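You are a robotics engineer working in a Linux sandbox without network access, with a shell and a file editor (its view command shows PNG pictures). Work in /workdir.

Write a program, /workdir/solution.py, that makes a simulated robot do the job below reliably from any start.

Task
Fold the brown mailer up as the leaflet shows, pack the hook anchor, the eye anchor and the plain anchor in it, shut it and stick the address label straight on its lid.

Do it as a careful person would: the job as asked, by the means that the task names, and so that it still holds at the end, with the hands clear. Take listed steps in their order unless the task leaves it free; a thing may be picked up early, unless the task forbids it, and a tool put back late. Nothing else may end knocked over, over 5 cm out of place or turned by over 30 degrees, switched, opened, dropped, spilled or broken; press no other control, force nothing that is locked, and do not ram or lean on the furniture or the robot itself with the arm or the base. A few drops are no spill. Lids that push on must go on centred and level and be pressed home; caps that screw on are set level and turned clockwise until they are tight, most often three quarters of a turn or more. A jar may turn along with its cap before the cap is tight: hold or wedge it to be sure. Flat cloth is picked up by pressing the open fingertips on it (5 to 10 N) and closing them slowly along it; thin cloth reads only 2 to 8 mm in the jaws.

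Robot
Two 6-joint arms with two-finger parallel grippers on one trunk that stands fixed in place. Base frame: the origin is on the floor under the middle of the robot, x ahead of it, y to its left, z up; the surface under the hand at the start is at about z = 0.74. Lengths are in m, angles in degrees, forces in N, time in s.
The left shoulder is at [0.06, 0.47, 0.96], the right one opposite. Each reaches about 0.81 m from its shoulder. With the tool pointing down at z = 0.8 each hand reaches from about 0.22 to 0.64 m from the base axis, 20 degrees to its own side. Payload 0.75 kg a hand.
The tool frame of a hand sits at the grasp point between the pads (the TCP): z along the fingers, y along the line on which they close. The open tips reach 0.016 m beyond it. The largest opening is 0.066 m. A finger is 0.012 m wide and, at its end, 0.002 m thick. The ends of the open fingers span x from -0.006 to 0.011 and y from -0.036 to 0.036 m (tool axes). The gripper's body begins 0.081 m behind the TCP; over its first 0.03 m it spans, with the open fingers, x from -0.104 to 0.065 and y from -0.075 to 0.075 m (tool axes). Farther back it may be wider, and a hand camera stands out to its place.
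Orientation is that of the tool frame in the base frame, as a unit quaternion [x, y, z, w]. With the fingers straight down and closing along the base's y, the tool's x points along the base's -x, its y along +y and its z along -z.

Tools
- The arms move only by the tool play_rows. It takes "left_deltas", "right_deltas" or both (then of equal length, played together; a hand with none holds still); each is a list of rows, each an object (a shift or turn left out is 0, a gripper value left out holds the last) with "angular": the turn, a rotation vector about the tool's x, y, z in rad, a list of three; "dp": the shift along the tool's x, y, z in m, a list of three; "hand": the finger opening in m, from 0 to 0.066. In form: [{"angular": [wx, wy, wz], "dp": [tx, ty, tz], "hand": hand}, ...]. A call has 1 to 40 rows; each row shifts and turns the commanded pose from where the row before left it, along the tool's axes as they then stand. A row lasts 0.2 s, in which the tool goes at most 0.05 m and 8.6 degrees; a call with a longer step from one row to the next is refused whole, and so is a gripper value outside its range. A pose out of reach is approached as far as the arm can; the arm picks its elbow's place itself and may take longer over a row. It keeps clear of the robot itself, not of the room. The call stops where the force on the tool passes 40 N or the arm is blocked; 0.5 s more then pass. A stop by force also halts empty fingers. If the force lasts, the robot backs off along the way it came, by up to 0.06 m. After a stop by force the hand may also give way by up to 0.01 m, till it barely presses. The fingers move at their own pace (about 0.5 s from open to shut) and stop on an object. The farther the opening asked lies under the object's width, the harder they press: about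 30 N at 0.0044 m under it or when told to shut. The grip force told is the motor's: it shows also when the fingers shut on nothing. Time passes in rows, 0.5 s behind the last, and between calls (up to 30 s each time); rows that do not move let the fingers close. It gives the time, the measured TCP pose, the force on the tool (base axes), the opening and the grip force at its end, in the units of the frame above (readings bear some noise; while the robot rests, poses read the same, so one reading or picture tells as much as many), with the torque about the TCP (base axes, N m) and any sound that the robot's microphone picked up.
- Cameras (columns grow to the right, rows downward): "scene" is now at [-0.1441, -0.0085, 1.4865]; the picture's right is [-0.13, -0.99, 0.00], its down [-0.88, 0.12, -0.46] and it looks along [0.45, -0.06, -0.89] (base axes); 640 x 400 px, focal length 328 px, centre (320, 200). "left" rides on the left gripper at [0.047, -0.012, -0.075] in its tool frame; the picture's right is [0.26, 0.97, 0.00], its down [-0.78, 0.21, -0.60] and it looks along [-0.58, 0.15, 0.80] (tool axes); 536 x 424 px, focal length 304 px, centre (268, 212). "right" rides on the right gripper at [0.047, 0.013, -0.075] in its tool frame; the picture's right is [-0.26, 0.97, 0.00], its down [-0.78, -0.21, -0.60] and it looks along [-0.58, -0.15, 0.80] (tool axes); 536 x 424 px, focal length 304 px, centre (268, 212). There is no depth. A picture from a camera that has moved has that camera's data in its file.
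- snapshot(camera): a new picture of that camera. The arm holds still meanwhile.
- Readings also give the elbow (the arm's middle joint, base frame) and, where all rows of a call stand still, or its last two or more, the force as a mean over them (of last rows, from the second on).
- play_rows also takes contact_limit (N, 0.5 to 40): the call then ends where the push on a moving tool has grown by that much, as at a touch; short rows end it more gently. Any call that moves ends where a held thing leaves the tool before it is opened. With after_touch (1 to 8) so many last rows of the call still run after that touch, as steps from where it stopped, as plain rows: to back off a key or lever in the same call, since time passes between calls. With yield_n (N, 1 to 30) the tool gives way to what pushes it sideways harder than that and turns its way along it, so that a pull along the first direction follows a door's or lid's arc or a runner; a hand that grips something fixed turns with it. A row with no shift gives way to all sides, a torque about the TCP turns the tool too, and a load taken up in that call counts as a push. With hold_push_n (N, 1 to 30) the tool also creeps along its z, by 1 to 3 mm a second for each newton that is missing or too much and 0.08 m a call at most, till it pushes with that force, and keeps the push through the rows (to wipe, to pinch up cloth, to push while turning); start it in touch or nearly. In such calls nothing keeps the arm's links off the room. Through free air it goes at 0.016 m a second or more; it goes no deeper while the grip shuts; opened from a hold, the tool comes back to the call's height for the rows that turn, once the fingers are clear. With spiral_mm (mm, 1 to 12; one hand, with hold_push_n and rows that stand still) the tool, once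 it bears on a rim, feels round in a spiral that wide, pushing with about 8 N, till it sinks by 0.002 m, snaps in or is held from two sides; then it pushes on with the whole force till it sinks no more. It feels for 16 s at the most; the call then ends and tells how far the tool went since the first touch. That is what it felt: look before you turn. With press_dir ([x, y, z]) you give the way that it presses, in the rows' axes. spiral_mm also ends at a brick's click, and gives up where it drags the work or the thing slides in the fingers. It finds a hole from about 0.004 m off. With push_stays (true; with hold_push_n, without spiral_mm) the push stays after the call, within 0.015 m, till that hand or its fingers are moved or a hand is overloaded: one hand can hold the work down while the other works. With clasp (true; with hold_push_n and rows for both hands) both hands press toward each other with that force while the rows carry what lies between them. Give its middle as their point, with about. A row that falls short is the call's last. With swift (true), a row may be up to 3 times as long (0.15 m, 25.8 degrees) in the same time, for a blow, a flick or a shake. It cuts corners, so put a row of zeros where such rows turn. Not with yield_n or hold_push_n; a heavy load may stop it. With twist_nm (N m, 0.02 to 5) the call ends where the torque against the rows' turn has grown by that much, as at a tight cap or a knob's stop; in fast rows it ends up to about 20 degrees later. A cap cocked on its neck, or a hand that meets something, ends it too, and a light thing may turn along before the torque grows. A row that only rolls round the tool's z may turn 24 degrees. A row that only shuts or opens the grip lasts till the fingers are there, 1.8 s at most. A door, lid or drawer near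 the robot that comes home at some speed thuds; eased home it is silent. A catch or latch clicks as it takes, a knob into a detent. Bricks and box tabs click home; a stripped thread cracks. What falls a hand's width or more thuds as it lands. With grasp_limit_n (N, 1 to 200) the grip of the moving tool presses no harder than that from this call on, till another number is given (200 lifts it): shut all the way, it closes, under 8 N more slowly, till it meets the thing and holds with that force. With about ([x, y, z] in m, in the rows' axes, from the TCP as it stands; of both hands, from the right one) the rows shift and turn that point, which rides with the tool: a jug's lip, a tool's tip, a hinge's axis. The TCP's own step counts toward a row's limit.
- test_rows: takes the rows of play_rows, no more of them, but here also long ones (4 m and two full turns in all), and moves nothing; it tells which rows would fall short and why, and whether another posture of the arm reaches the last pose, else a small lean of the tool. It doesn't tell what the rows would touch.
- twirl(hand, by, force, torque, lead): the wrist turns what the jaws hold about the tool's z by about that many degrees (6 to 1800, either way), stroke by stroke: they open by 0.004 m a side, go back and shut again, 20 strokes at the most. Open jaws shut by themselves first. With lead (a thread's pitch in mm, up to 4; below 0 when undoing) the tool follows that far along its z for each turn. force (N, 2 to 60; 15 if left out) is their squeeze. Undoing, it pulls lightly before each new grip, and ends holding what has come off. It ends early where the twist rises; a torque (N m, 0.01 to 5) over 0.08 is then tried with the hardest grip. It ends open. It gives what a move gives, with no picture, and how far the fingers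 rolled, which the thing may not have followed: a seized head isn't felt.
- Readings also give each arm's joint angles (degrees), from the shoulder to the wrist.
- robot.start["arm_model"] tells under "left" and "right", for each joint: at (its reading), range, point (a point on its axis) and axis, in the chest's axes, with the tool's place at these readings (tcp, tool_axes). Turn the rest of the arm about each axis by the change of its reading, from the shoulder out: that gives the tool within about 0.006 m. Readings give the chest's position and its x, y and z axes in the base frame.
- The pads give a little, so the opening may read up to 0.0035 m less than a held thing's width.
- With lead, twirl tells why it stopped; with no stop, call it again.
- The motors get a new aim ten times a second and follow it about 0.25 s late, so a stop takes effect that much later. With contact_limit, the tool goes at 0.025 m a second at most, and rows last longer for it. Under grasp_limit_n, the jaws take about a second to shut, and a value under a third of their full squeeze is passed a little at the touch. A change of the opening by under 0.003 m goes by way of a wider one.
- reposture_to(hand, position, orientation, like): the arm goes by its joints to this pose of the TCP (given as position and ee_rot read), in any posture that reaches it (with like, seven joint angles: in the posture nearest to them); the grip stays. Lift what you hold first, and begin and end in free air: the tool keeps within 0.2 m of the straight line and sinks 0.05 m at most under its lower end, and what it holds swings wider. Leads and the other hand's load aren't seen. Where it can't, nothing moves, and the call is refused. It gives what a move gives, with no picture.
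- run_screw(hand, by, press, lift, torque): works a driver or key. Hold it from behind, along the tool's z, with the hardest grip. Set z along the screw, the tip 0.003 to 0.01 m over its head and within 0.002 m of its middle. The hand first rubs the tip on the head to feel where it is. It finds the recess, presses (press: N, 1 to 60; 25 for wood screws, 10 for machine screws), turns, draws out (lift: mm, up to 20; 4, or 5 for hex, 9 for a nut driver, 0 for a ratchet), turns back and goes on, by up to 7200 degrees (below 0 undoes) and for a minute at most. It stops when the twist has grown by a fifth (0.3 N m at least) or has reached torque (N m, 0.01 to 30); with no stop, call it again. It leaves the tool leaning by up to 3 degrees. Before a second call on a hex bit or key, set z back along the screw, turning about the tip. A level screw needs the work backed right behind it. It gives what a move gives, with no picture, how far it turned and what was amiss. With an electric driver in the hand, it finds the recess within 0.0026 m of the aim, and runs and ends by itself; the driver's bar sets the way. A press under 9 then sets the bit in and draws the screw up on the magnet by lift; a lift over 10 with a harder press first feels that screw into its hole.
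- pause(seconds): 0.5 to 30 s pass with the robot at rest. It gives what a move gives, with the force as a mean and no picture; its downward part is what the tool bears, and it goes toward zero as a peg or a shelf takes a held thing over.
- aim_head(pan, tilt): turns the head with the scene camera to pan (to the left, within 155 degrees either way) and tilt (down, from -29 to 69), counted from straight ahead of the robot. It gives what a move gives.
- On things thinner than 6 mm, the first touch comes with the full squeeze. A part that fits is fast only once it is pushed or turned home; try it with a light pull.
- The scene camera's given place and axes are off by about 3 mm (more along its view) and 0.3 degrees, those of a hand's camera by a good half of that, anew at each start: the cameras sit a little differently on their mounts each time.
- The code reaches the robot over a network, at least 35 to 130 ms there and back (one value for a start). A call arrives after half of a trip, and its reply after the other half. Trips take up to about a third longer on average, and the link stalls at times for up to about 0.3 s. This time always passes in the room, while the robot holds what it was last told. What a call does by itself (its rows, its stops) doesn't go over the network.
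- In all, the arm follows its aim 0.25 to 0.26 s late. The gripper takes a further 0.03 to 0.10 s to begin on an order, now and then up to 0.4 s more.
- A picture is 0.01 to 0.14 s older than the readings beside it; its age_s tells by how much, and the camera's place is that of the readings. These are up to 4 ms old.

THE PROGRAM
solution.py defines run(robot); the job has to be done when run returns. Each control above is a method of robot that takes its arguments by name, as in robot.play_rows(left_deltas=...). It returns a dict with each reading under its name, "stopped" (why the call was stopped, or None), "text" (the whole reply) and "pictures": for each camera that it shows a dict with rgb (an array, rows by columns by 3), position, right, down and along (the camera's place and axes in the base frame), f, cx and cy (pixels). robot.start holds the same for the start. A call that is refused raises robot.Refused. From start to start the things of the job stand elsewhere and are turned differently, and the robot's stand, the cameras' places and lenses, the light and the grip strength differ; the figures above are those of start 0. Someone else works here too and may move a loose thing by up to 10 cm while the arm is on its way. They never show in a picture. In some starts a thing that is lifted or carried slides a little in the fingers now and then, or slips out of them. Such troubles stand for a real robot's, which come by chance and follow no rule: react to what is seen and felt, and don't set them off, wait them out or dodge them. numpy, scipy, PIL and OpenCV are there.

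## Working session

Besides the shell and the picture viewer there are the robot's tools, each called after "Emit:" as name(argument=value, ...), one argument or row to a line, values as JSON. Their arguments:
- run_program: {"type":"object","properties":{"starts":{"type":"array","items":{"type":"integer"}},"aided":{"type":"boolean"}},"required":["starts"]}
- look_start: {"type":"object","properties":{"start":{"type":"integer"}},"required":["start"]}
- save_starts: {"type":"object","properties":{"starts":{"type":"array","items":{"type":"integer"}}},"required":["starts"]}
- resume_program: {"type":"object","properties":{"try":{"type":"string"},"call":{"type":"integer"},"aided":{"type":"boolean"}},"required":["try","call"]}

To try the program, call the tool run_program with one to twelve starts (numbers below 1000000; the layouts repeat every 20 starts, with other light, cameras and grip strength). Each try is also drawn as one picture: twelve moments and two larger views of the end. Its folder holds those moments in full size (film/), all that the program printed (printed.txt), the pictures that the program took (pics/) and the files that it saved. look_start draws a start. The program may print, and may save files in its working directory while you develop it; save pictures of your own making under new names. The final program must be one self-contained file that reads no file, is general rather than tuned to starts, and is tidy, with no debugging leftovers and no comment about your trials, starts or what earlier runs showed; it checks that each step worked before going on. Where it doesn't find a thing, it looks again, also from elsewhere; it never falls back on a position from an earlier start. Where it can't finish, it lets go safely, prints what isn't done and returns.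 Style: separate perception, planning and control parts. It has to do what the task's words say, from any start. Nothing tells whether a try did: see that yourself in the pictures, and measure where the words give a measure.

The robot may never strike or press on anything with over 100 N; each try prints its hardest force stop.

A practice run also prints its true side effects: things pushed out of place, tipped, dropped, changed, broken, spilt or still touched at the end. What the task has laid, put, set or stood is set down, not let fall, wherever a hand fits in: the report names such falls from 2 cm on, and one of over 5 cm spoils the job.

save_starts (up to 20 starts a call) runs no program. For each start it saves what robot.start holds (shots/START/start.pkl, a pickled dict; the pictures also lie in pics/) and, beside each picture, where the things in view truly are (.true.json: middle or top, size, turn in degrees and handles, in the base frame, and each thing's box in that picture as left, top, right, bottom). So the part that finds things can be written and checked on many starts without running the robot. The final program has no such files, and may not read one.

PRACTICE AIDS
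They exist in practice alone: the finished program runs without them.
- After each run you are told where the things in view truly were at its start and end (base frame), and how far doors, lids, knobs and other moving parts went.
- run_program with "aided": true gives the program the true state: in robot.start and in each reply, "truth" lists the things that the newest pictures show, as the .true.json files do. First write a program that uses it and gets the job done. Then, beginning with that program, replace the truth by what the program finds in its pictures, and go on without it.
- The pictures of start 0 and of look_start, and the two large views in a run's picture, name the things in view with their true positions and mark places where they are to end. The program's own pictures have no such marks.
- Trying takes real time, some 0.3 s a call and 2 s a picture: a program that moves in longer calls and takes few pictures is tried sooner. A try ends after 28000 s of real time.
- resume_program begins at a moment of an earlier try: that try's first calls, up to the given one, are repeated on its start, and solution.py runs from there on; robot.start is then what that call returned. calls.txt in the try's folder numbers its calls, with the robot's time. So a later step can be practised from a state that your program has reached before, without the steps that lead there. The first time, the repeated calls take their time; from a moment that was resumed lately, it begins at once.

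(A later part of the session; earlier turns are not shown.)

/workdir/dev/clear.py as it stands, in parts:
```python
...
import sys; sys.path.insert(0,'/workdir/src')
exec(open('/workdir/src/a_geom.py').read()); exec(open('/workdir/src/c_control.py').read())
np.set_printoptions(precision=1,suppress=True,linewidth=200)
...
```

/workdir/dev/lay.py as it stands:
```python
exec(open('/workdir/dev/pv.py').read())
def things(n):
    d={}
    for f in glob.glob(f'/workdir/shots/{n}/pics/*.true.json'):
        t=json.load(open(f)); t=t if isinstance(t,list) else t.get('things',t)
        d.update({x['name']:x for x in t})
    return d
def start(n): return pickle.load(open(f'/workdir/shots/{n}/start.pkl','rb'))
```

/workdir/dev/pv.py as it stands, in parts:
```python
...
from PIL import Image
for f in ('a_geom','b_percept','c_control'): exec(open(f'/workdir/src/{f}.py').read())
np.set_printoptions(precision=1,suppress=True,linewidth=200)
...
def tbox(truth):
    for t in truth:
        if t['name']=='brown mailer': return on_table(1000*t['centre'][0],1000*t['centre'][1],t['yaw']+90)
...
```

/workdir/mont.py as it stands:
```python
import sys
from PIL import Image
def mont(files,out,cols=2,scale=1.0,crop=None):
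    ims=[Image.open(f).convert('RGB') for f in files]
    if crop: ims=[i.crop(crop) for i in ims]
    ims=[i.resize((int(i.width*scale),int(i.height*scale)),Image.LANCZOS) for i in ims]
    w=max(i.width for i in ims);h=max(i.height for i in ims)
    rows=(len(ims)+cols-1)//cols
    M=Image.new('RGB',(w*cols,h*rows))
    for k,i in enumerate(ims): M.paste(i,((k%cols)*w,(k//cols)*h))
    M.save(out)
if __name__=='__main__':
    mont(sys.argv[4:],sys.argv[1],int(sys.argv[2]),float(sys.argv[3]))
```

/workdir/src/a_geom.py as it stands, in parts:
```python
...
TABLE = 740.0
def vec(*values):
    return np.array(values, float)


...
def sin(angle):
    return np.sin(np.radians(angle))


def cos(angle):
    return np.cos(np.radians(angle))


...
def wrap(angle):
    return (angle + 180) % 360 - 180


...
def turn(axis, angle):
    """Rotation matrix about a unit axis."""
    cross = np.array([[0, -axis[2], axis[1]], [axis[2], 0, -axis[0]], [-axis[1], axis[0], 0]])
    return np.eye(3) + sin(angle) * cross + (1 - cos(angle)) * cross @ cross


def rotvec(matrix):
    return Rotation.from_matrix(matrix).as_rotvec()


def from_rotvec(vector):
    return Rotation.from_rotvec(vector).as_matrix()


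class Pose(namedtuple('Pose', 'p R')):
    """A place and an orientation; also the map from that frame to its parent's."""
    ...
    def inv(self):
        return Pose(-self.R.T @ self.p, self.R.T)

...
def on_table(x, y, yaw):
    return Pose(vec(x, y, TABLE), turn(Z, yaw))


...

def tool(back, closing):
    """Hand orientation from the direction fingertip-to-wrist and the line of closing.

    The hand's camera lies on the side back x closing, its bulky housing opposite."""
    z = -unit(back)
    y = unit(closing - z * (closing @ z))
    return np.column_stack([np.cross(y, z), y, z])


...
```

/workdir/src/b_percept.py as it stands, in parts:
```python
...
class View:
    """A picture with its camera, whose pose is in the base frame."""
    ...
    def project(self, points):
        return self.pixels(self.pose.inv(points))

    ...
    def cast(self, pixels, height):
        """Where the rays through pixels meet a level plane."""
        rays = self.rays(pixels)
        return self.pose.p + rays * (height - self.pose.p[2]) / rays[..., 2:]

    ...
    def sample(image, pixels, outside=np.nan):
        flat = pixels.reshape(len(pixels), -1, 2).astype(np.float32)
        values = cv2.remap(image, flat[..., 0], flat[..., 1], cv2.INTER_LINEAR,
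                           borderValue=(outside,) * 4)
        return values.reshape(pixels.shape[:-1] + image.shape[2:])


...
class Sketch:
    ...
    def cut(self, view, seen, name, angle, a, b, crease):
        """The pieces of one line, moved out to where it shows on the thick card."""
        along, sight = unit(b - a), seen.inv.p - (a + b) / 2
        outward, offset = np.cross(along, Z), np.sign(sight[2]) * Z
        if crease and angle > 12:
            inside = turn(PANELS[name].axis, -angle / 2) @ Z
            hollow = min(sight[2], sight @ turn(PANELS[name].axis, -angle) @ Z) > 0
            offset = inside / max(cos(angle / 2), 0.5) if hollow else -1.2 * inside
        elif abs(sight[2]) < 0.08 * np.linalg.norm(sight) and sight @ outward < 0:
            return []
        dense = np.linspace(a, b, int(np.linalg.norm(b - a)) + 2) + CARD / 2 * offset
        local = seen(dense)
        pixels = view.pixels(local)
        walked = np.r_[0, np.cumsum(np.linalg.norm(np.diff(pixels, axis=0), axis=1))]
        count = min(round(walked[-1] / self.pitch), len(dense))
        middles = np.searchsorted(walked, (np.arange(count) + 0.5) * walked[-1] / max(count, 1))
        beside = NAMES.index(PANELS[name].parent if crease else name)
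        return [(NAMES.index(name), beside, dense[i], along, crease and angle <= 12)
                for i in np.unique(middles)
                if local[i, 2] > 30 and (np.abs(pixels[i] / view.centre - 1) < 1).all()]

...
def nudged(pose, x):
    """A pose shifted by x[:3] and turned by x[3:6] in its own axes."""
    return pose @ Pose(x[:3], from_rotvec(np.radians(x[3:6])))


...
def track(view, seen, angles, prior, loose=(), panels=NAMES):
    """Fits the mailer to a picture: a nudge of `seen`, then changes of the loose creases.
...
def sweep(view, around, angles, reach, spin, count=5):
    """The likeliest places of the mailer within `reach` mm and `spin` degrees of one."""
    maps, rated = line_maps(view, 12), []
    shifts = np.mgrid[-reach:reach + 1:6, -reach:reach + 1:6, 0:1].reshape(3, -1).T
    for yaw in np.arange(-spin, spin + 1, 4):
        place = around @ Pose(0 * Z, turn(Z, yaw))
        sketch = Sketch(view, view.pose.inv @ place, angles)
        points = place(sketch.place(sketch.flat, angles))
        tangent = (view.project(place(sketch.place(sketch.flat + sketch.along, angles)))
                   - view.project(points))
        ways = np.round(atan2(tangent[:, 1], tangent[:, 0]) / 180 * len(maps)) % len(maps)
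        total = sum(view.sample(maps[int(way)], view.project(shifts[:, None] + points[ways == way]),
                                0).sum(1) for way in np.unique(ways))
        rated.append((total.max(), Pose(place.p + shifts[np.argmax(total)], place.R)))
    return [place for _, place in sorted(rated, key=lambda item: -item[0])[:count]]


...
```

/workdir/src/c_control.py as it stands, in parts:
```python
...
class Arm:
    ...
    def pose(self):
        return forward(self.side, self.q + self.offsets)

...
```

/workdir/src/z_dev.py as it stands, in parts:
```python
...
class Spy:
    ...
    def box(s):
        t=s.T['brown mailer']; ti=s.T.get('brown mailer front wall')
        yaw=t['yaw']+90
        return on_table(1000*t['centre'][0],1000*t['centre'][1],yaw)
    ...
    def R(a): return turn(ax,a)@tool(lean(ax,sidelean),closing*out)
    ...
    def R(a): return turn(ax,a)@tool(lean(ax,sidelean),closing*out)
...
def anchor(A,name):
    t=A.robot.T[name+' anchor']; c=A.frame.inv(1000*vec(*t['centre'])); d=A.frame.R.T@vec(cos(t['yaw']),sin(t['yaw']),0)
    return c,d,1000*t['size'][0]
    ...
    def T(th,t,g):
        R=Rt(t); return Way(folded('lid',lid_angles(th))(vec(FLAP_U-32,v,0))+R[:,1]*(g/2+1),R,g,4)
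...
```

View /workdir/v/a.png

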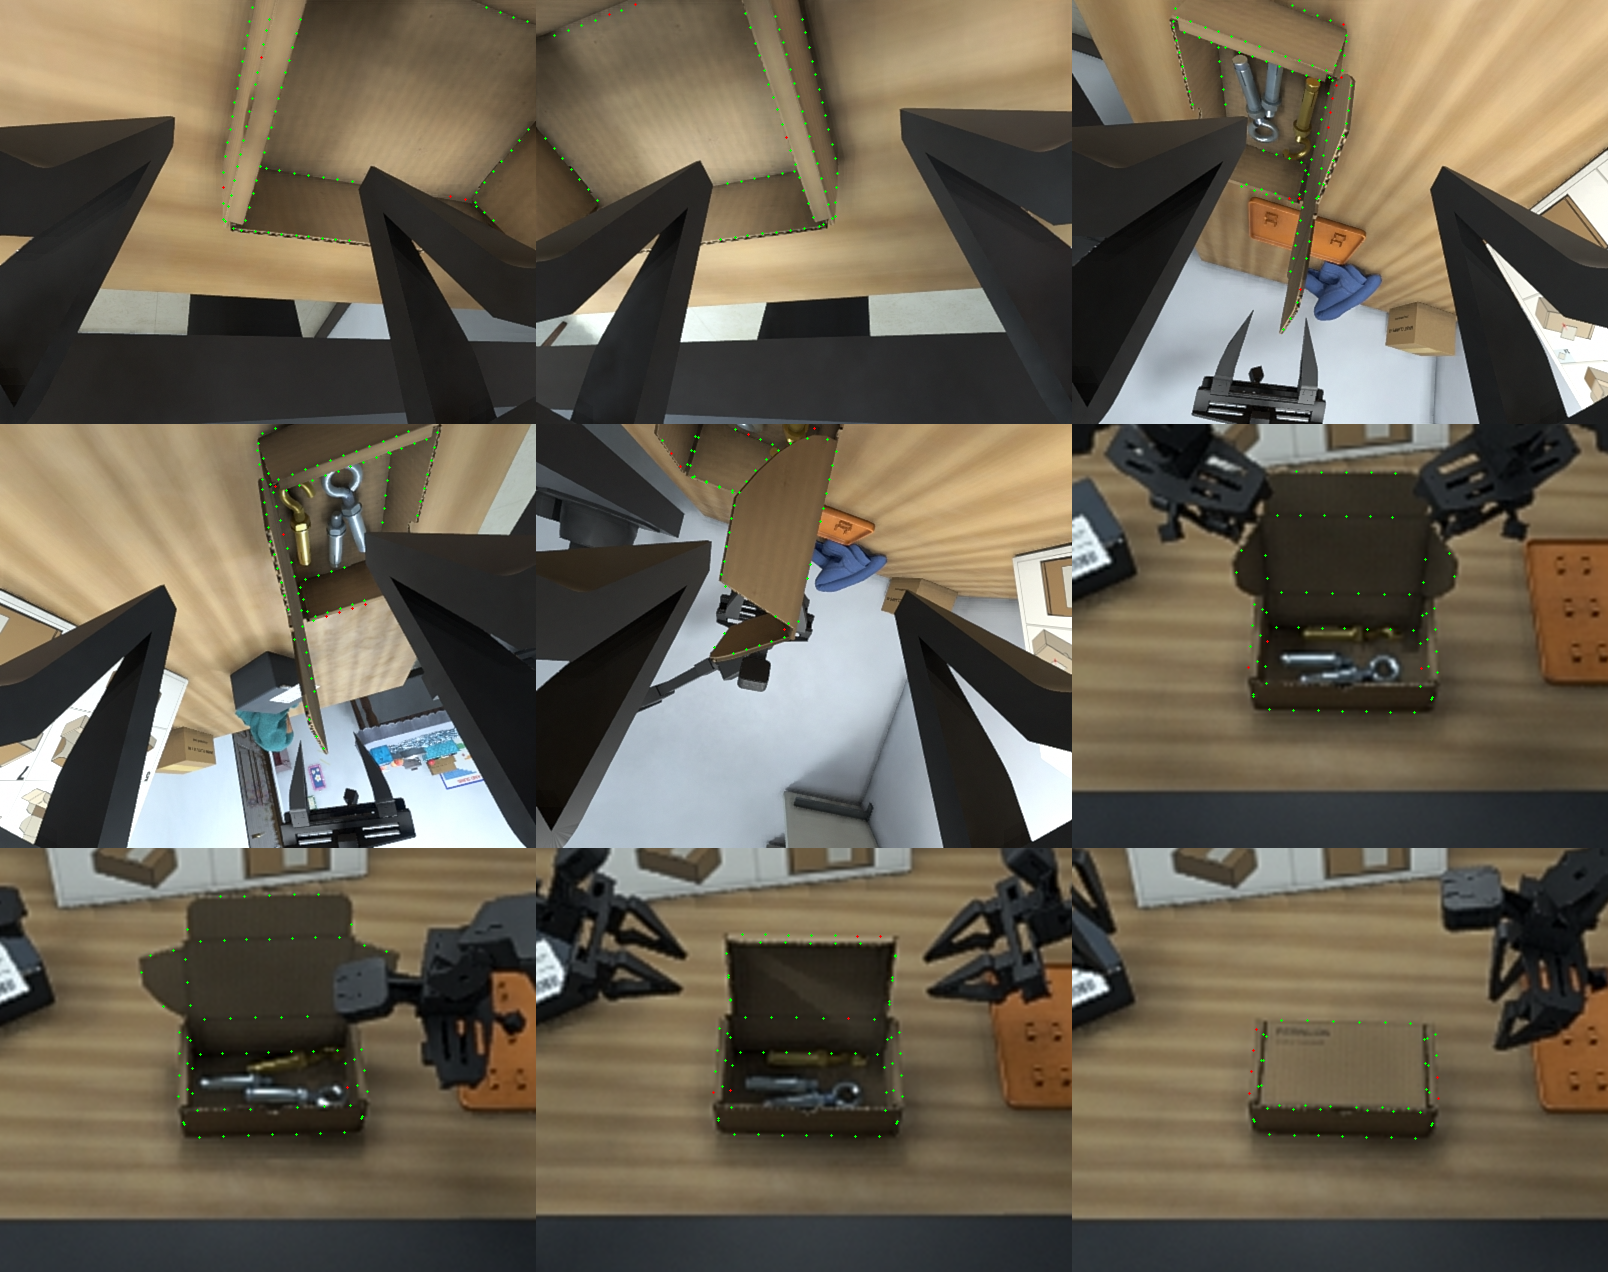

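```bash
cd /workdir && sed -i 's/count = min(round(walked\[-1\] \/ self.pitch), len(dense))/count = min(int(walked[-1] \/ self.pitch + 0.6), len(dense))/' src/b_percept.py && cat > dev/s1.py <<'E'
exec(open('/workdir/dev/lay.py').read())
for n in range(int(sys.argv[1]),20,2):
    v=View(start(n)['pictures']['scene']); box=tbox(things(n).values()); t=time.time()
    c=sweep(v,on_table(370,-20,0),{},150,180); t1=time.time()-t
    o=f'{n} {t1:.1f}s'
    for p in c[:3]:
        f=track(v,v.pose.inv@p,{},np.diag(vec(6,6,2,.3,.3,3)**2)); e=box.inv@nudged(p,f.x)
        o+=f' | {(box.inv@p).p[:2].round()} {e.p[:2].round()} {e.yaw:.1f} s{f.score:.2f} n{f.pieces} m{f.merit:.0f}'
    print(o)
E
export OMP_NUM_THREADS=1; (python3 dev/s1.py 0 > /tmp/a.txt & python3 dev/s1.py 1 > /tmp/b.txt; wait); sort -n /tmp/a.txt /tmp/b.txt
```

```text
0 15.1s | [5. 1.] [5. 3.] 0.1 s0.77 n136 m63 | [2. 7.] [5. 3.] 0.0 s0.77 n135 m62 | [5. 1.] [5. 3.] -180.0 s0.71 n109 m44
1 14.0s | [-6.  2.] [-6.  0.] -0.1 s0.80 n92 m45 | [-5.  8.] [-6.  0.] -0.1 s0.80 n92 m44 | [-6.  2.] [-6.  0.] 180.0 s0.78 n58 m28
2 12.3s | [-0.  1.] [-0. -2.] 0.4 s0.82 n110 m57 | [-0.  1.] [-0. -2.] -179.6 s0.77 n80 m38 | [ 2. -5.] [-0. -2.] 0.7 s0.81 n110 m56
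3 12.0s | [4. 7.] [3. 5.] 0.5 s0.72 n99 m41 | [4. 7.] [3. 5.] 0.4 s0.71 n99 m40 | [4. 7.] [3. 5.] -179.5 s0.67 n69 m26
4 13.9s | [ 4. -2.] [4. 1.] 0.4 s0.75 n111 m49 | [ 4. -2.] [4. 1.] -179.5 s0.70 n73 m29 | [4. 3.] [4. 1.] 0.4 s0.75 n111 m50
5 12.1s | [-2. -3.] [-3. -3.] 0.0 s0.72 n95 m39 | [-2. -3.] [-3. -3.] -0.2 s0.72 n96 m39 | [-2. -3.] [-3. -3.] 179.9 s0.73 n71 m30
6 12.4s | [-2.  3.] [1. 2.] -0.2 s0.77 n133 m63 | [-2.  3.] [0. 2.] 179.8 s0.74 n110 m48 | [4. 2.] [1. 2.] -0.2 s0.78 n133 m63
7 11.4s | [5. 0.] [3. 2.] 0.3 s0.78 n111 m52 | [4. 6.] [3. 2.] 0.2 s0.77 n111 m52 | [5. 0.] [3. 2.] -179.8 s0.76 n82 m37
8 11.8s | [-5.  0.] [-7.  1.] 0.3 s0.83 n138 m72 | [-11.  -0.] [-8.  1.] 0.1 s0.82 n138 m72 | [-5.  0.] [-7.  1.] -179.9 s0.81 n110 m56
9 12.7s | [5. 0.] [ 3. -1.] -0.3 s0.80 n132 m66 | [5. 0.] [ 2. -1.] 179.7 s0.77 n115 m54 | [ 4. -5.] [ 3. -1.] -0.3 s0.81 n133 m67
10 11.9s | [1. 0.] [ 3. -1.] 0.1 s0.83 n129 m69 | [5. 5.] [ 4. -0.] 0.0 s0.83 n129 m68 | [1. 0.] [ 3. -1.] -179.9 s0.69 n105 m41
11 12.1s | [ 3. -1.] [ 4. -3.] 0.2 s0.78 n127 m61 | [ 3. -1.] [ 4. -3.] -179.9 s0.77 n98 m46 | [ 2. -7.] [ 4. -3.] 0.2 s0.78 n127 m61
12 12.4s | [ 6. -3.] [5. 1.] 0.5 s0.80 n127 m63 | [6. 3.] [5. 1.] 0.5 s0.80 n127 m63 | [ 6. -3.] [5. 1.] -179.4 s0.77 n94 m44
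13 11.4s | [ 7. -1.] [ 9. -2.] -0.3 s0.74 n125 m55 | [ 8. -7.] [ 9. -2.] -0.3 s0.75 n125 m56 | [ 7. -1.] [ 9. -2.] 179.4 s0.71 n102 m41
14 15.0s | [-5.  0.] [-4.  1.] 0.1 s0.76 n124 m57 | [-5.  0.] [-4.  2.] -179.8 s0.72 n91 m38 | [-8. -5.] [-4.  1.] 0.2 s0.76 n124 m56
15 13.2s | [3. 2.] [4. 6.] 0.3 s0.74 n123 m54 | [4. 8.] [4. 5.] -179.9 s0.69 n99 m38 | [4. 8.] [4. 6.] 0.2 s0.74 n123 m53
16 15.6s | [-1.  2.] [1. 5.] 0.4 s0.76 n132 m60 | [-1.  2.] [1. 4.] -179.7 s0.69 n111 m43 | [6. 7.] [1. 5.] 0.3 s0.76 n132 m60
17 14.8s | [-6. -8.] [-5. -6.] 0.0 s0.81 n105 m53 | [-6. -8.] [-5. -6.] 0.2 s0.82 n105 m54 | [-6. -8.] [-5. -6.] -179.7 s0.81 n75 m38
18 13.1s | [-1. -1.] [ 0. -1.] -0.4 s0.78 n123 m59 | [-1. -1.] [ 0. -1.] 179.6 s0.76 n92 m42 | [-1. -1.] [ 0. -1.] 179.6 s0.76 n92 m42
19 14.5s | [1. 0.] [-0.  4.] -0.5 s0.76 n87 m40 | [0. 6.] [-0.  4.] -0.6 s0.77 n87 m41 | [0. 6.] [-0.  4.] 179.2 s0.78 n55 m26
```

```bash
cd /workdir && sed -i 's/-reach:reach + 1:6, -reach:reach + 1:6/-reach:reach + 1:8, -reach:reach + 1:8/; s/np.arange(-spin, spin + 1, 4)/np.arange(-spin, spin + 1, 5)/' src/b_percept.py; awk '/^def run\(robot\)/{f=1} f' runs/044_start18/solution.py; python3 mont.py /tmp/m.png 4 0.75 runs/044_start18/{a0,a1,a2,a3,l0,l1,l2,l3}.png runs/051_start18/{p0,p2,q3,rq3}.png
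```

```text
def run(robot):
    A=load(robot,'043',188)
    A.move(LEFT,Way(vec(-8,100,130)))
    A.move(RIGHT,Way(vec(-20,-100,130),tool(Z,-V),OPEN))
    A.frame=WORLD
    A.play({RIGHT:[Way(vec(430,-300,880),tool(Z,-U),OPEN)],LEFT:[Way(vec(400,200,900),tool(Z,U),OPEN)]},learn=True)
    snap(A,'right','a0'); snap(A,'left','l0'); snap(A,'scene','s0')
    A.play({RIGHT:[Way(vec(396,-310,810))],LEFT:[Way(vec(450,280,880))]},learn=True)
    snap(A,'right','a1'); snap(A,'left','l1')
    A.play({RIGHT:[Way(vec(470,-310,810))],LEFT:[Way(vec(380,240,830),tool(lean(-U,50),V))]},learn=True)
    snap(A,'right','a2'); snap(A,'left','l2')
    A.play({RIGHT:[Way(vec(430,-330,900))],LEFT:[Way(vec(400,150,810),tool(lean(-U,30),U))]},learn=True)
    snap(A,'right','a3'); snap(A,'left','l3')
    for k,t in A.robot.T.items():
        if 'mailer' not in k: print(t)
```

View /tmp/m.png

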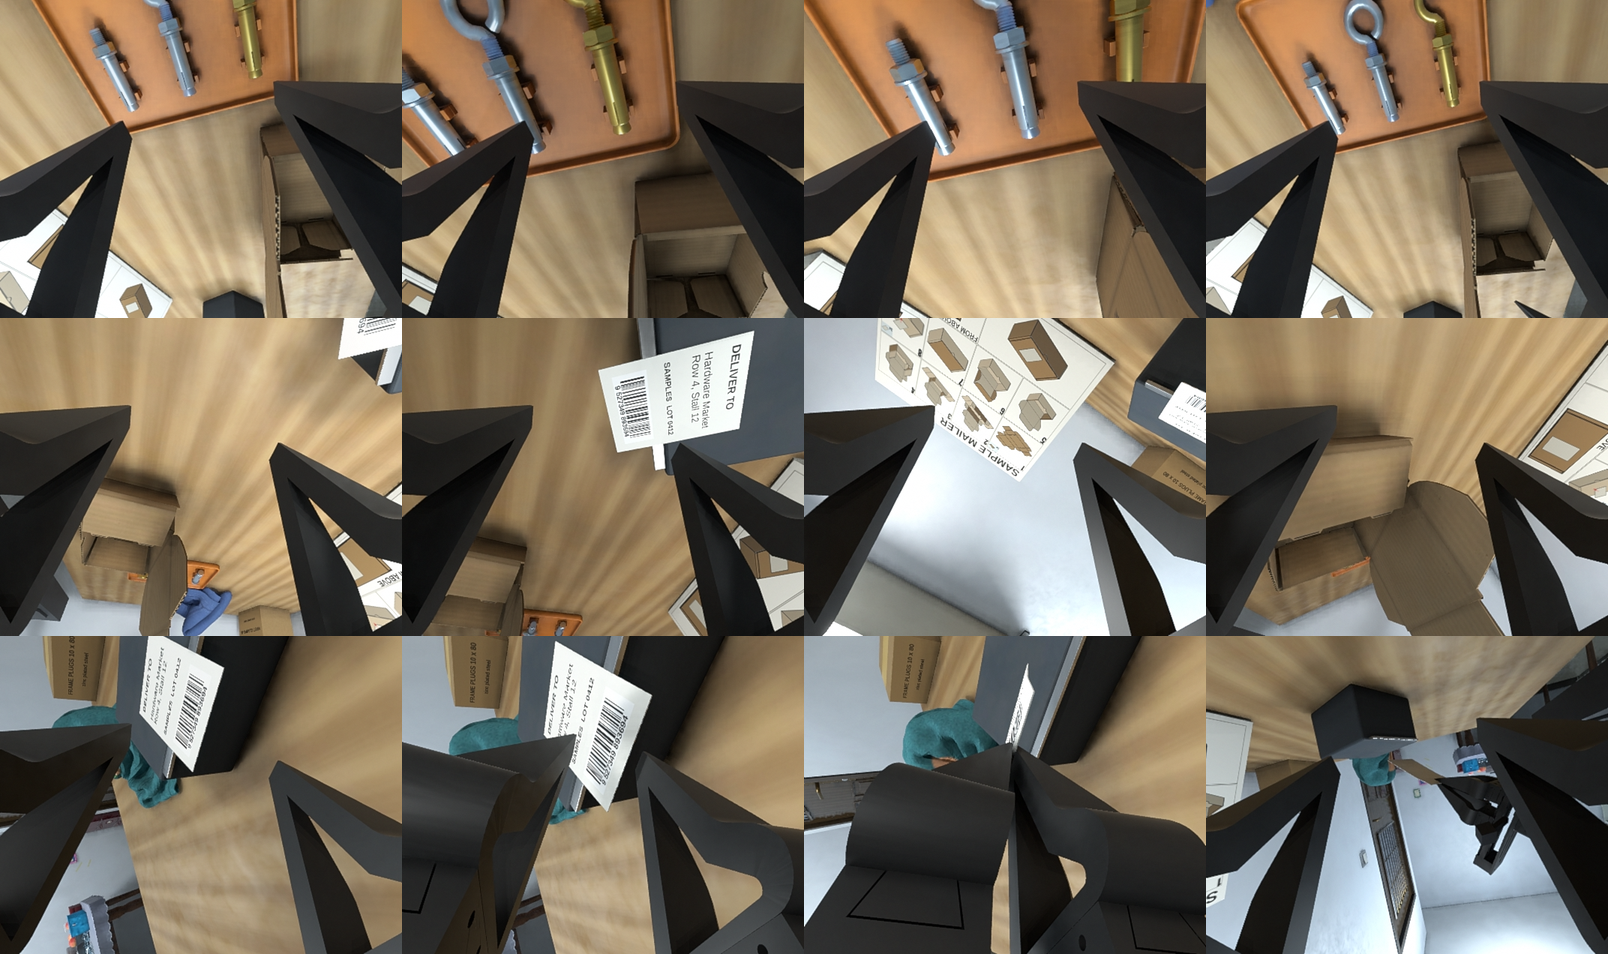

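```bash
cd /workdir && for r in 038 039 040 041 042; do echo "=== $r"; awk '/^def run\(robot\)/{f=1} f' runs/${r}_start18/solution.py | cut -c1-220; done; cut -c1-170 runs/029_start18/printed.txt | head -24; cut -c1-170 runs/031_start18/printed.txt | head -18
```

```text
=== 038
def run(robot):
    A=load(robot,'035',117)
    side=RIGHT
    log(A,'',[LEFT])
    roll_side(A,side); save(A,'pinched')
    go(A,side,Way(force=0*Z),Way(gap=30),Way(),Way(vec(-8,-95,80),speed=15),tag='up')
    for u in (-8,20,-28):
        go(A,side,Way(vec(u,-92.5,72),side_R(side,8),0),Way(),learn=True,tag='over')
        go(A,side,Way(vec(u,-92.5,62),speed=4),Way(force=-10*Z),Way(),tag='top')
        go(A,side,Way(force=-20*Z),Way(),tag='top')
        go(A,side,Way(force=0*Z),Way(vec(u,-92.5,75)),tag='off')
    unhold(A,LEFT,130); log(A,'',[LEFT])
    A.move(side,Way(vec(-8,-75,110),tool(lean(-V,20),-V),OPEN),learn=True); look(A,side)
    print(A.robot.last['text'])
=== 039
def run(robot):
    A=load(robot,'035',117)
    side=RIGHT
    roll_side(A,side); save(A,'pinched')
    go(A,side,Way(force=0*Z),Way(gap=30),Way(),Way(vec(-8,-95,80),speed=15),tag='up')
    for u in (-8,20,-28):
        go(A,side,Way(vec(u,-91.5,72),side_R(side,12),0),Way(),learn=True,tag='over')
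        go(A,side,Way(vec(u,-91.5,62),speed=4),Way(force=-10*Z),Way(),tag='top')
        go(A,side,Way(force=-20*Z),Way(),tag='top')
        go(A,side,Way(force=0*Z),Way(vec(u,-91.5,75)),tag='off')
    save(A)
=== 040
def run(robot):
    A=load(robot,'037',134)
    side=RIGHT
    unhold(A,side,80)
    for u in (-8,):
        go(A,side,Way(vec(u,-70,80),side_R(side,12),OPEN),Way(vec(u,-80,85)),learn=True,tag='over'); A.bel.doubt(2,1); look(A,side)
        go(A,side,Way(vec(u,-91.5,70),gap=0),Way(),learn=True,tag='over'); tab(A,side)
        go(A,side,Way(vec(u,-91.5,61),speed=4),Way(force=-5*Z),Way(),tag='top'); tab(A,side)
        for f in (10,15,20,26):
            go(A,side,Way(force=-f*Z),Way(),tag='top'); tab(A,side)
        go(A,side,Way(force=0*Z),Way(vec(u,-91.5,75)),tag='off'); tab(A,side)
    save(A)
=== 041
def run(robot):
    A=load(robot,'039',124)
    side=RIGHT; u=-8
    tab(A,side)
    go(A,side,Way(force=0*Z),Way(gap=24),Way(),Way(vec(-8,-95,72),speed=15),tag='up'); tab(A,side)
    go(A,side,Way(vec(u,-91,68),side_R(side,3),3),Way(),learn=True,tag='over'); tab(A,side)
    go(A,side,Way(vec(u,-91,62),speed=4),Way(force=-10*Z),Way(),tag='top'); tab(A,side)
    for f in (16,22,28,34):
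        go(A,side,Way(force=-f*Z),Way(),tag='top'); tab(A,side)
    go(A,side,Way(force=0*Z),Way(vec(u,-91.5,75)),tag='off'); tab(A,side); log(A,'',[LEFT])
    save(A)
=== 042
def run(robot):
    A=load(robot,'035',117)
    side=RIGHT
    roll_side(A,side); save(A,'pinched')
    seat(A,side); log(A,'',[LEFT]); save(A,'seated')
14 dragged l(4,119,4) e(4,4,0) F(0,2,9) w0.0 r(3,-117,4) e(3,-2,1) F(2,4,5) w0.1 |  box(4,-1,1 y1 t0)
## checkpoint 16 P1
19 hold l(27,32,4) e(2,2,-1) F(1,-4,15) w0.0 |  box(0,1,1 y0 t0)
21 look r 0.76 133 tipshift [ 1.5 -0.6  0.3] box-true [-0.1 -1.8  0.1] -0.5
24 ear tips [-79.3 -85.5   5.4] [ -79.3 -139.5   29.2] w 59.0 F [-0. -7. 20.]
24  | rfe=31 box(0,2,1 y0 t0)
25 free r(-80,-115,69) e(0,0,-1) F(5,10,-3) w65.9 | rfe=10 box(0,2,1 y0 t0)
26 nipped | rfe=10 box(0,0,1 y0 t0)
## checkpoint 26 
[ 44.7  10.7 135.1  93.1  26.4 -28.5]
30 look r 0.69 93 tipshift [2.4 1.  0.1] box-true [-0.3 -1.7  0.1] -0.7
31 low r(-81,-150,17) e(-4,-2,-2) F(2,0,3) w36.1 | rfe=10 box(0,2,1 y1 t0)
32 under r(-70,-134,15) e(7,-4,1) F(-6,-17,17) w35.7 | rfe=10 box(0,2,1 y1 t0)
33 scoop r(-76,-100,27) e(0,-0,-3) F(-4,-7,4) w36.2 | rfe=42 box(0,2,1 y1 t0)
34 pinch r(-79,-108,21) e(-4,3,-3) F(-0,3,-11) w2.2 | F=7 rfe=46 box(-1,3,2 y-0 t0)
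## checkpoint 35 pinched
36 (30, 44, 25) r(-77,-108,23) e(-8,4,-4) F(-1,4,-9) w4.0 | F=13 rfe=48 box(-2,3,2 y-0 t0)
37 (50, 32, 35) r(-74,-110,25) e(-12,5,-2) F(-1,6,-0) w6.7 | F=22 rfe=42 box(-2,3,2 y-0 t1)
38 (70, 20, 45) r(-61,-115,23) e(-3,1,-3) F(-5,0,-5) w2.3 | F=65 rfe=22 box(-2,3,2 y-1 t0)
39 (90, -4, 55) r(-62,-118,20) e(-4,0,-5) F(-1,-3,-8) w1.8 | F=88 rfe=-2 box(-2,3,1 y-1 t0)
40 (110, -20, 55) r(-62,-117,21) e(-6,-0,-5) F(-10,-7,3) w1.8 | F=109 rfe=-18 box(-2,3,1 y-1 t0)
41 (130, -28, 55) r(-57,-116,23) e(-8,-1,-4) F(-11,-7,4) w2.0 | F=130 rfe=-26 box(-2,3,1 y-1 t0)
42 (156, -28, 55) r(-51,-116,22) e(-12,-0,1) F(-15,-11,12) w3.0 | F=147 lfe=-26 rfe=-26 box(-2,3,1 y-0 t0)
45 held r(-51,-115,22) e(-12,-0,1) F(-13,-9,12) w2.7 | F=147 lfe=-29 rfe=-27 box(-2,4,1 y-0 t0)
53 hold l(0,20,4) e(-5,0,-1) F(3,-8,15) w0.2 | F=87 lfe=-13 box(-1,3,1 y-0 t0)
55 look r 0.69 124 tipshift [0.8 0.3 0.8] box-true [-0.2 -4.1  0.3] 0.0
58 ear tips [ 81.9 -85.1   5.5] [  81.8 -139.5   28.1] w 58.9 F [-3. -9. 20.]
58  | F=87 lfe=-13 rbe=30 box(0,5,1 y-0 t0)
59 free r(82,-116,66) e(2,-1,-3) F(12,14,-3) w66.2 | F=87 lfe=-13 rbe=9 box(0,5,1 y-0 t0)
63 look r 0.68 106 tipshift [ 0.8 -0.9 -0.5] box-true [ 0.4 -4.1  0.1] -0.1
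64 low r(80,-145,22) e(6,2,4) F(0,-1,3) w36.2 | F=87 lfe=-13 rbe=9 box(-0,4,1 y0 t0)
65 scoop r(79,-113,25) e(4,-13,-4) F(-9,-12,5) w36.4 | F=87 lfe=-13 rbe=29 box(4,8,1 y2 t0)
66 pinch r(74,-114,26) e(1,-2,2) F(-9,-5,6) w2.8 | F=86 B=9 lfe=-13 rbe=41 box(4,8,1 y2 t0)
67 50 r(65,-120,19) e(-1,-3,-5) F(10,7,-7) w2.0 | F=86 B=45 lfe=-13 rbe=21 box(4,8,1 y2 t0)
70 hold l(-22,207,3) e(-2,3,-2) F(-5,5,17) w0.2 | F~87 B=47 lfe=-13 rbe=20 box(3,7,3 y2 t1)
71 155 r(45,-125,21) e(5,-9,-0) F(7,0,-5) w4.0 | F~87 B~143 lfe=-13 lbe=-9 rbe=-23 box(-9,6,2 y-1 t0)
73 held r(45,-125,21) e(5,-9,-0) F(6,-0,-4) w3.5 | F~87 B~145 lfe=-13 lbe=-19 rbe=-24 Lo=-2 box(-9,6,2 y-1 t0)
74 back r(56,-125,20) e(-1,-7,-5) F(-8,-6,4) w1.9 | F~87 B~89 lfe=-13 lbe=-7 Lo=-4 Lt=2 Li=2 box(-2,7,7 y1 t0)
75 out r(51,-161,51) e(-6,-2,-3) F(6,4,-6) w29.9 | F~87 B~84 lfe=-13 lbe=-7 box(-2,7,2 y1 t0)
76 walls | F~87 B~84 lfe=-13 lbe=-7 box(0,0,2 y0 t0)
## checkpoint 76 walls
78 look r 0.60 35 tipshift [ 0.  -0.8 -1. ] box-true [-0.6 -0.4  0.3] 0.3
```

```bash
cd /workdir && cut -c1-200 runs/043_start18/printed.txt | sed 's/ F[=~][0-9]* B[=~][0-9]*//; s/ r[fb]e[=~][0-9]*//g; s/ R[oti][=~][0-9]*//g' | sed -n 1,26p;  cut -c1-200 runs/045_start18/printed.txt | sed 's/ F[=~][0-9]* B[=~][0-9]*//; s/ [lr][fb]e[=~][0-9]*//g; s/ R[oti][=~][0-9]*//g' | sed -n 1,22p; grep -E 'pinch|rolled|free|squeeze|grip' runs/049_start18/printed.txt | cut -c1-190 | head -12
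```

```text
139 carry r(-4,-209,30) e(-1,-1,-2) F(5,6,-4) w8.5 | lfe=-13 lbe~-8 Lo~2 box(2,-111,1 y-1 t0)
140 up r(-8,-98,84) e(0,-3,-1) F(-1,1,-6) w26.6 | lfe=-13 lbe~-8 Lo~2 box(-4,2,1 y-1 t0)
142 look r 0.50 115 tipshift [6.2 1.9 0.2] box-true [-1.4 -3.7  0.3] 0.3
144 hold r(-6,-33,3) e(2,-3,-2) F(4,5,11) w0.1 | lfe=-13 lbe~-8 Lo~2 box(1,4,1 y-0 t0)
## checkpoint 144 right done
146 look l 0.63 88 tipshift [-2.8 -1.7 -0.5] box-true [-0.6 -2.7  0.3] -0.4
147 over l(-4,188,9) e(2,-0,-0) F(-6,8,4) w66.1 | lfe=-13 lbe=-8 box(1,3,1 y0 t0)
149 nip tips [ -7.6 156.3   4. ] [ -8.5 204.4  38.1] w 59.0 F [-7. 19. 24.]
149  | lfe=-13 lbe=-8 Lt=8 Li=34 box(1,2,1 y0 t0)
150 free l(-7,188,80) e(-1,3,-3) F(7,-13,-4) w66.1 | lfe=-13 lbe~-8 Li=13 box(1,2,1 y0 t0)
153 look l 0.63 86 tipshift [-14.1   6.5  -0.9] box-true [-0.8 -1.9  0.2] 0.0
155 ear l(29,61,15) e(-2,3,-1) F(-5,8,7) w0.0 | lfe~-13 lbe=144 Li~13 lw~-3 box(1,2,1 y-0 t0)
157 free l(21,161,54) e(-1,3,-2) F(6,-6,-7) w0.0 | lfe~-13 lbe~147 Li=13 lw~-3 box(1,2,1 y-0 t0)
160 look l 0.62 51 tipshift [0.6 1.7 0.1] box-true [-0.5 -3.5  0.4] 0.3
162 ear l(-25,64,15) e(5,4,-1) F(-7,9,4) w0.2 | lfe=144 lbe=88 Li~13 lw~-3 box(0,2,1 y-0 t0)
164 free l(-20,159,52) e(1,2,-4) F(5,-5,-7) w0.2 | lfe=87 lbe~88 Li=13 lw~-3 box(0,2,1 y-0 t0)
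## checkpoint 164 ears
167 look l 0.66 95 tipshift [-1.4 -1.8  0.3] box-true [-0.1 -0.9  0.4] -0.0
168 low l(-5,199,22) e(3,-1,0) F(-7,3,4) w65.8 | lfe=87 lbe~88 Li=13 lw~-3 box(0,1,1 y0 t0)
169 in l(-9,177,45) e(-1,2,-1) F(0,1,-7) w65.9 | lfe=87 lbe~88 Lo=8 Lt=4 Li=18 lw~-3 box(0,1,1 y0 t0)
170 45 l(-9,150,90) e(-1,3,-3) F(1,0,-6) w65.9 | lfe~87 lbe~88 Lo=28 Lt=8 Li=25 lw=-3 box(0,1,1 y0 t0)
171 75 l(-7,103,118) e(1,4,-3) F(-5,8,0) w65.9 | lfe=87 lbe~88 Lo~28 Lt=9 Li=25 lw=-3 box(0,1,1 y0 t0)
172 90 l(-7,77,123) e(1,5,-3) F(-7,10,1) w65.9 | lfe=87 lbe~88 Lo~28 Lt=8 Li=25 lw=-3 box(0,1,1 y0 t0)
174 free l(-9,176,105) e(-1,4,-3) F(8,-7,-5) w65.8 | lfe~87 lbe~88 Lo=39 Li=15 lw=-3 box(0,1,1 y0 t0)
## checkpoint 174 scooped
178 look l 0.70 62 tipshift [-0.   0.7  0.2] box-true [ 1.  -2.2  0.4] 0.3
178 look l 0.70 66 tipshift [-3.4  1.   0.3] box-true [ 1.2 -3.1  0.6] -0.2
180 in l(-12,94,26) e(-4,-1,-4) F(-1,0,-3) w14.6 | Lo=90 Lt=70 Li=108 lw~-5 box(-2,3,0 y0 t0)
     tab [89.7, 69.6, 107.8] [89.4  3.3]
  !! 181  ['heard: click, click']
181 -7 l(-12,95,25) e(-4,-0,-5) F(-10,16,7) w9.3 | Lo=90 Lt=80 Li=100 lw~-5 box(-2,3,0 y0 t0)
     tab [90.4, 79.9, 100.5] [92.1  2. ]
185 carry l(13,180,24) e(-2,4,-6) F(8,-10,1) w8.3 | Lo=90 Lt=80 Li=101 lw=-5 box(29,90,1 y5 t0)
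186 up l(-7,97,80) e(1,2,-5) F(0,1,-5) w26.3 | Lo=90 Lt=79 Li=100 lw=-5 box(-2,8,0 y0 t0)
188 look l 0.48 81 tipshift [0. 0. 0.] box-true [ 2.  -8.   0.6] 0.0
189 look r 0.46 64 tipshift [0. 0. 0.] box-true [ 2.  -8.   0.6] 0.0
191 seat l(-7,93,59) e(1,2,-2) F(-4,3,18) w1.9 r(-9,-91,61) e(-1,-0,0) F(2,5,24) w4.3 | Lo=90 Lt=85 Li=95 lw=-5 box(-2,8,0 y0 t0)
192 off | Lo=90 Lt=86 Li=93 lw=-5 box(-2,8,0 y0 t0)
## checkpoint 192 seated
197 over r(12,-282,17) e(1,-3,-2) F(1,0,3) w36.2 | Lo=90 Lt=86 Li~93 lw=-5 box(-2,8,0 y0 t0)
198 grip r(10,-275,11) e(-1,4,0) F(-6,-4,3) w13.2 | Lo=90 Lt=86 Li~93 lw=-5 box(-2,8,0 y0 t0)
199 carry r(13,-1,34) e(-1,1,0) F(-7,-12,2) w13.1 | Lo=90 Lt=86 Li=93 lw~-5 box(-2,3,0 y1 t0)
201  r(23,-2,16) e(0,0,-0) F(-7,-10,2) w13.1 | Lo=90 Lt=86 Li=93 lw~-5 box(-2,1,0 y2 t0)
202 down r(27,-1,10) e(0,1,3) F(-7,-10,3) w13.1 | Lo=90 Lt=86 Li=93 lw~-5 box(-2,2,0 y2 t0)
203 up r(-23,-170,102) e(2,0,2) F(4,9,-3) w24.0 | Lo~90 Lt~86 Li~93 lw=-5 box(-2,1,0 y2 t0)
hook [ 33.  -30.   12.4] -79.0 39
206 over r(75,-278,17) e(-2,1,-2) F(-2,-1,3) w36.2 | Lo=90 Lt=86 Li=93 lw=-5 box(-2,1,0 y2 t0)
207 grip r(79,-277,13) e(2,2,2) F(-6,-2,5) w12.8 | Lo=90 Lt=86 Li=93 lw=-5 box(-2,1,0 y2 t0)
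198 grip r(15,-286,12) e(1,2,1) F(-6,-3,3) w12.9 | B~84 lw=-5 box(0,0,0 y0 t0)
207 grip r(82,-287,10) e(0,1,-1) F(2,2,4) w13.2 | B~84 lw=-5 box(-1,-1,0 y0 t0)
216 grip r(146,-288,10) e(1,0,-1) F(2,1,3) w12.7 | B~84 lw=-5 box(-1,-1,0 y0 t0)
230 rolled l(41,100,132) e(-5,-2,-1) F(6,-9,4) w2.0 r(45,-102,130) e(-2,-0,-4) F(2,3,2) w1.8 | B~84 Lid=2 lw=59 rw=57 box(-4,2,0 y-1 t0)
232 free | B~84 lw=58 rw=57 box(-4,2,0 y-1 t0)
236 pinch r(73,-40,189) e(0,-0,-3) F(-5,-1,5) w1.8 | B=84 Lid=2 lw=58 rw=57 box(0,-2,1 y0 t0)
240 free r(20,-57,209) e(1,2,2) F(5,8,-4) w30.2 | B=84 T=61 lw=58 rw=57 box(1,-2,0 y0 t0)
249 squeeze r(63,-15,137) e(-1,0,1) F(-4,-5,5) w6.4 | B=84 Lid=6 T=172 lw=58 rw=57 box(1,-2,0 y0 t0)
251 free r(66,-28,199) e(2,-3,-0) F(-3,-2,-4) w50.4 | B=84 T=103 lw=58 rw=57 box(1,-2,0 y0 t0)
262 squeeze l(70,59,114) e(4,4,-2) F(-6,6,3) w5.9 r(67,-56,113) e(1,-1,-3) F(-8,-6,3) w7.2 | B=84 Lid=-2 T=103 lw=172 rw=172 box(-1,-0,0 y-1 t0)
265 free | B~84 T=103 lw=103 rw=103 box(0,0,0 y-1 t0)
281 free r(-20,-129,151) e(0,1,1) F(6,8,-2) w0.0 | B=91 Lid=56 T=102 lw=102 rw=102 box(13,-1,0 y-1 t0)
```

```bash
cd /workdir && cat > src/b_things.py <<'E'


# ======================================================================================
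# Perception: the tray, the anchors and the label
# ======================================================================================

def ramp(x, low, high):
    return np.clip((x - low) / (high - low), 0, 1).astype(np.float32)


class Colours:
    """How much each pixel looks like one material or another, with the wood as reference."""

    def __init__(self, view):
        log = np.log(cv2.GaussianBlur(view.rgb, (0, 0), 0.6) + 6)
        warmth, green, light = log @ [1, 0, -1], log @ [-0.65, 1, -0.35], log @ [0, 1, 0]
        wood = (warmth > 0.2) & (warmth < 0.85) & (light > np.log(70)) & (np.abs(green) < 0.08)
        wood = wood if wood.any() else light > 0
        warmth, green, light = (x - np.median(x[wood]) for x in (warmth, green, light))
        neutral = ramp(-warmth, 0.15, 0.35) * (1 - ramp(-warmth, 1.1, 1.3))
        self.orange = ramp(warmth, 0.25, 0.45) * ramp(-green, 0.02, 0.07)
        self.brass = ramp(green, 0.04, 0.11) * ramp(warmth, -0.1, 0.1) * ramp(light, -1.6, -1.2)
        self.silver = neutral * ramp(light, -0.85, -0.55)
        self.white = neutral * ramp(light, -0.15, 0.15)
        self.dark = neutral * ramp(-light, 0.2, 0.5)


def block(x, y, x0, x1, half):
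    return (x > x0) & (x < x1) & (np.abs(y) < half)


def bolt(x, y):
    """An anchor without ring, about the point where it is gripped; its head lies along x."""
    return block(x, y, -33, 27, 7) | block(x, y, 27, 38, 10) | block(x, y, 38, 48, 5)


def ringed_bolt(x, y):
    return bolt(x, y) | (np.abs(np.hypot(x - 65, y) - 14.5) < 4)


def label(x, y):
    """The label about its middle; its free end on the feeder lies along -x."""
    return block(x, y, -40, 40, 27.5)


def feeder_top(x, y):
    return block(x, y, -16, 102, 60)


def tray(x, y):
    return block(x, y, -85, 85, 107.5)


Anchor = namedtuple('Anchor', 'name metal shape length')
ANCHORS = (Anchor('hook', 'brass', ringed_bolt, 116), Anchor('eye', 'silver', ringed_bolt, 116),
           Anchor('plain', 'silver', bolt, 80))
GRIP = 33.0             # from an anchor's tip to where it is gripped
FEEDER_TOP = 75.0


def pattern(shape, step, ground=None):
    """Weights on a grid: 1 in all on a shape, -1 in all on its ground or else around it."""
    cells = np.arange(-round(120 / step), round(120 / step) + 1) * step
    x, y = np.meshgrid(cells, cells, indexing='ij')
    on = shape(x, y)
    distance = ndimage.distance_transform_edt(~on) * step
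    off = ground(x, y) & ~on if ground else (distance > 0) & (distance < 7)
    weights = on / on.sum() - off / off.sum()
    rows, columns = (np.flatnonzero(weights.any(axis)) for axis in (1, 0))
    return (weights[rows[0]:rows[-1] + 1, columns[0]:columns[-1] + 1].astype(np.float32),
            cells[[rows[0], columns[0]]])


def match(view, evidence, weights, around, reach, turns, step):
    """The best fit of a pattern in the plane of `around`, and its score."""
    weights, corner = weights
    slack, best = int(reach / step), (-np.inf, around)
    cells = [corner[k] + step * np.arange(-slack, weights.shape[k] + slack) for k in (0, 1)]
    grid = np.stack(np.meshgrid(*cells, [0], indexing='ij'), -1)[:, :, 0]
    for angle in turns:
        frame = around @ Pose(0 * Z, turn(Z, angle))
        image = view.sample(evidence, view.project(frame(grid)), 0)
        _, score, _, (j, i) = cv2.minMaxLoc(cv2.matchTemplate(image, weights, cv2.TM_CCORR))
        if score > best[0]:
            best = score, Pose(frame(step * vec(i - slack, j - slack, 0)), frame.R)
    return best


def spot(view, evidence, shape, around, reach, spin, ground=None):
    """Finds a flat shape within `reach` mm and `spin` degrees of a pose: (score, pose)."""
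    _, rough = match(view, evidence, pattern(shape, 3, ground), around, reach,
                     np.arange(-spin, spin + 1, 6), 3)
    return match(view, evidence, pattern(shape, 0.75, ground), rough, 5, np.arange(-6, 6.1, 0.75), 0.75)


def level(x, y, height):
    return on_table(x, y, 0) @ Pose(height * Z, np.eye(3))


def find_tray(view):
    score, pose = spot(view, Colours(view).orange, tray, level(450, 0, 12), 550, 90)
    return pose if score > 0.4 else None


def find_feeder(view, around=level(450, 0, FEEDER_TOP), reach=450, spin=180):
    """The pose of the label on its feeder."""
    colours = Colours(view)
    score, pose = spot(view, colours.white - colours.dark, label, around, reach, spin, feeder_top)
    return pose if score > 1 else None


def find_anchor(view, anchor, around, reach, spin, shun=()):
    """An anchor's pose, on the level of `around` and not within the blocks to shun."""
    evidence = getattr(Colours(view), anchor.metal)
    points = view.cast(np.indices(evidence.shape)[::-1].transpose(1, 2, 0), around.p[2])
    for place in shun:
        evidence = evidence * (place.distance(points) > 0)
    score, pose = spot(view, evidence, anchor.shape, around, reach, spin)
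    return pose if score > 0.35 else None
E
python3 - <<'E'
p='/workdir/src/a_geom.py'; s=open(p).read()
s=s.replace('''def tool(back, closing):''','''def between(a, b, share):
    return Pose(a.p + share * (b.p - a.p), a.R @ from_rotvec(share * rotvec(a.R.T @ b.R)))


class Block(namedtuple('Block', 'pose half top')):
    """An upright box on the table: the pose of its middle, its half sides and its height."""

    def distance(self, points):
        aside = (np.abs(self.pose.inv(points)[..., :2]) - self.half).max(-1)
        return np.maximum(aside, points[..., 2] - TABLE - self.top)


def tool(back, closing):''')
open(p,'w').write(s)
E
sed -i "s/for f in ('a_geom','b_percept','c_control')/for f in ('a_geom','b_percept','b_things','c_control')/" dev/pv.py
cat > dev/s2.py <<'E'
exec(open('/workdir/dev/lay.py').read())
def apose(t):
    d=vec(cos(t['yaw']),sin(t['yaw']),0); return Pose(1000*vec(*t['centre'])+(33-500*t['size'][0])*d,turn(Z,t['yaw']))
def lpose(t): return Pose(1000*vec(*t['centre']),turn(Z,t['yaw']+90))
def err(s,p,t): e=t.inv@p; return f' s{s:.2f}({e.p[0]:.0f},{e.p[1]:.0f},{wrap(e.yaw):.0f})'
if __name__=='__main__':
  for n in range(int(sys.argv[1]),20,2):
    v=View(start(n)['pictures']['scene']); T=things(n); t=time.time(); C=Colours(v); o=f'{n}'
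    s,tr=spot(v,C.orange,tray,level(450,0,12),550,90); o+=f' tray s{s:.2f} {tr.p[:2].round()} {tr.yaw:.0f}'
    s,p=spot(v,C.white-C.dark,label,level(450,0,75),450,180,feeder_top); o+=' lab'+err(s,p,lpose(T['address label']))
    pts=v.cast(np.indices(C.white.shape)[::-1].transpose(1,2,0),756); m=1
    for a in ANCHORS:
        s,p=spot(v,getattr(C,a.metal)*m,a.shape,level(*tr.p[:2],16),200,180); o+=' '+a.name+err(s,p,apose(T[a.name+' anchor']))
        m=m*(Block(p@Pose(25*U,np.eye(3)),(65,22),40).distance(pts)>0)
    print(o,f'{time.time()-t:.1f}s')
E
export OMP_NUM_THREADS=1; (python3 dev/s2.py 0 > /tmp/a.txt & python3 dev/s2.py 1 > /tmp/b.txt; wait); sort -n /tmp/a.txt /tmp/b.txt
```

```text
Traceback (most recent call last):
  File "/workdir/dev/s2.py", line 13, in <module>
    s,p=spot(v,getattr(C,a.metal)*m,a.shape,level(*tr.p[:2],16),200,180); o+=' '+a.name+err(s,p,apose(T[a.name+' anchor']))
        ~~~~^^^^^^^^^^^^^^^^^^^^^^^^^^^^^^^^^^^^^^^^^^^^^^^^^^^^^^^^^^^^
  File "<string>", line 91, in spot
  File "<string>", line 83, in match
cv2.error: OpenCV(4.12.0) /io/opencv/modules/imgproc/src/templmatch.cpp:1168: error: (-215:Assertion failed) (depth == CV_8U || depth == CV_32F) && type == _templ.type() && _img.dims() <= 2 in function 'matchTemplate'

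Traceback (most recent call last):
  File "/workdir/dev/s2.py", line 13, in <module>
    s,p=spot(v,getattr(C,a.metal)*m,a.shape,level(*tr.p[:2],16),200,180); o+=' '+a.name+err(s,p,apose(T[a.name+' anchor']))
        ~~~~^^^^^^^^^^^^^^^^^^^^^^^^^^^^^^^^^^^^^^^^^^^^^^^^^^^^^^^^^^^^
  File "<string>", line 91, in spot
  File "<string>", line 83, in match
cv2.error: OpenCV(4.12.0) /io/opencv/modules/imgproc/src/templmatch.cpp:1168: error: (-215:Assertion failed) (depth == CV_8U || depth == CV_32F) && type == _templ.type() && _img.dims() <= 2 in function 'matchTemplate'
```

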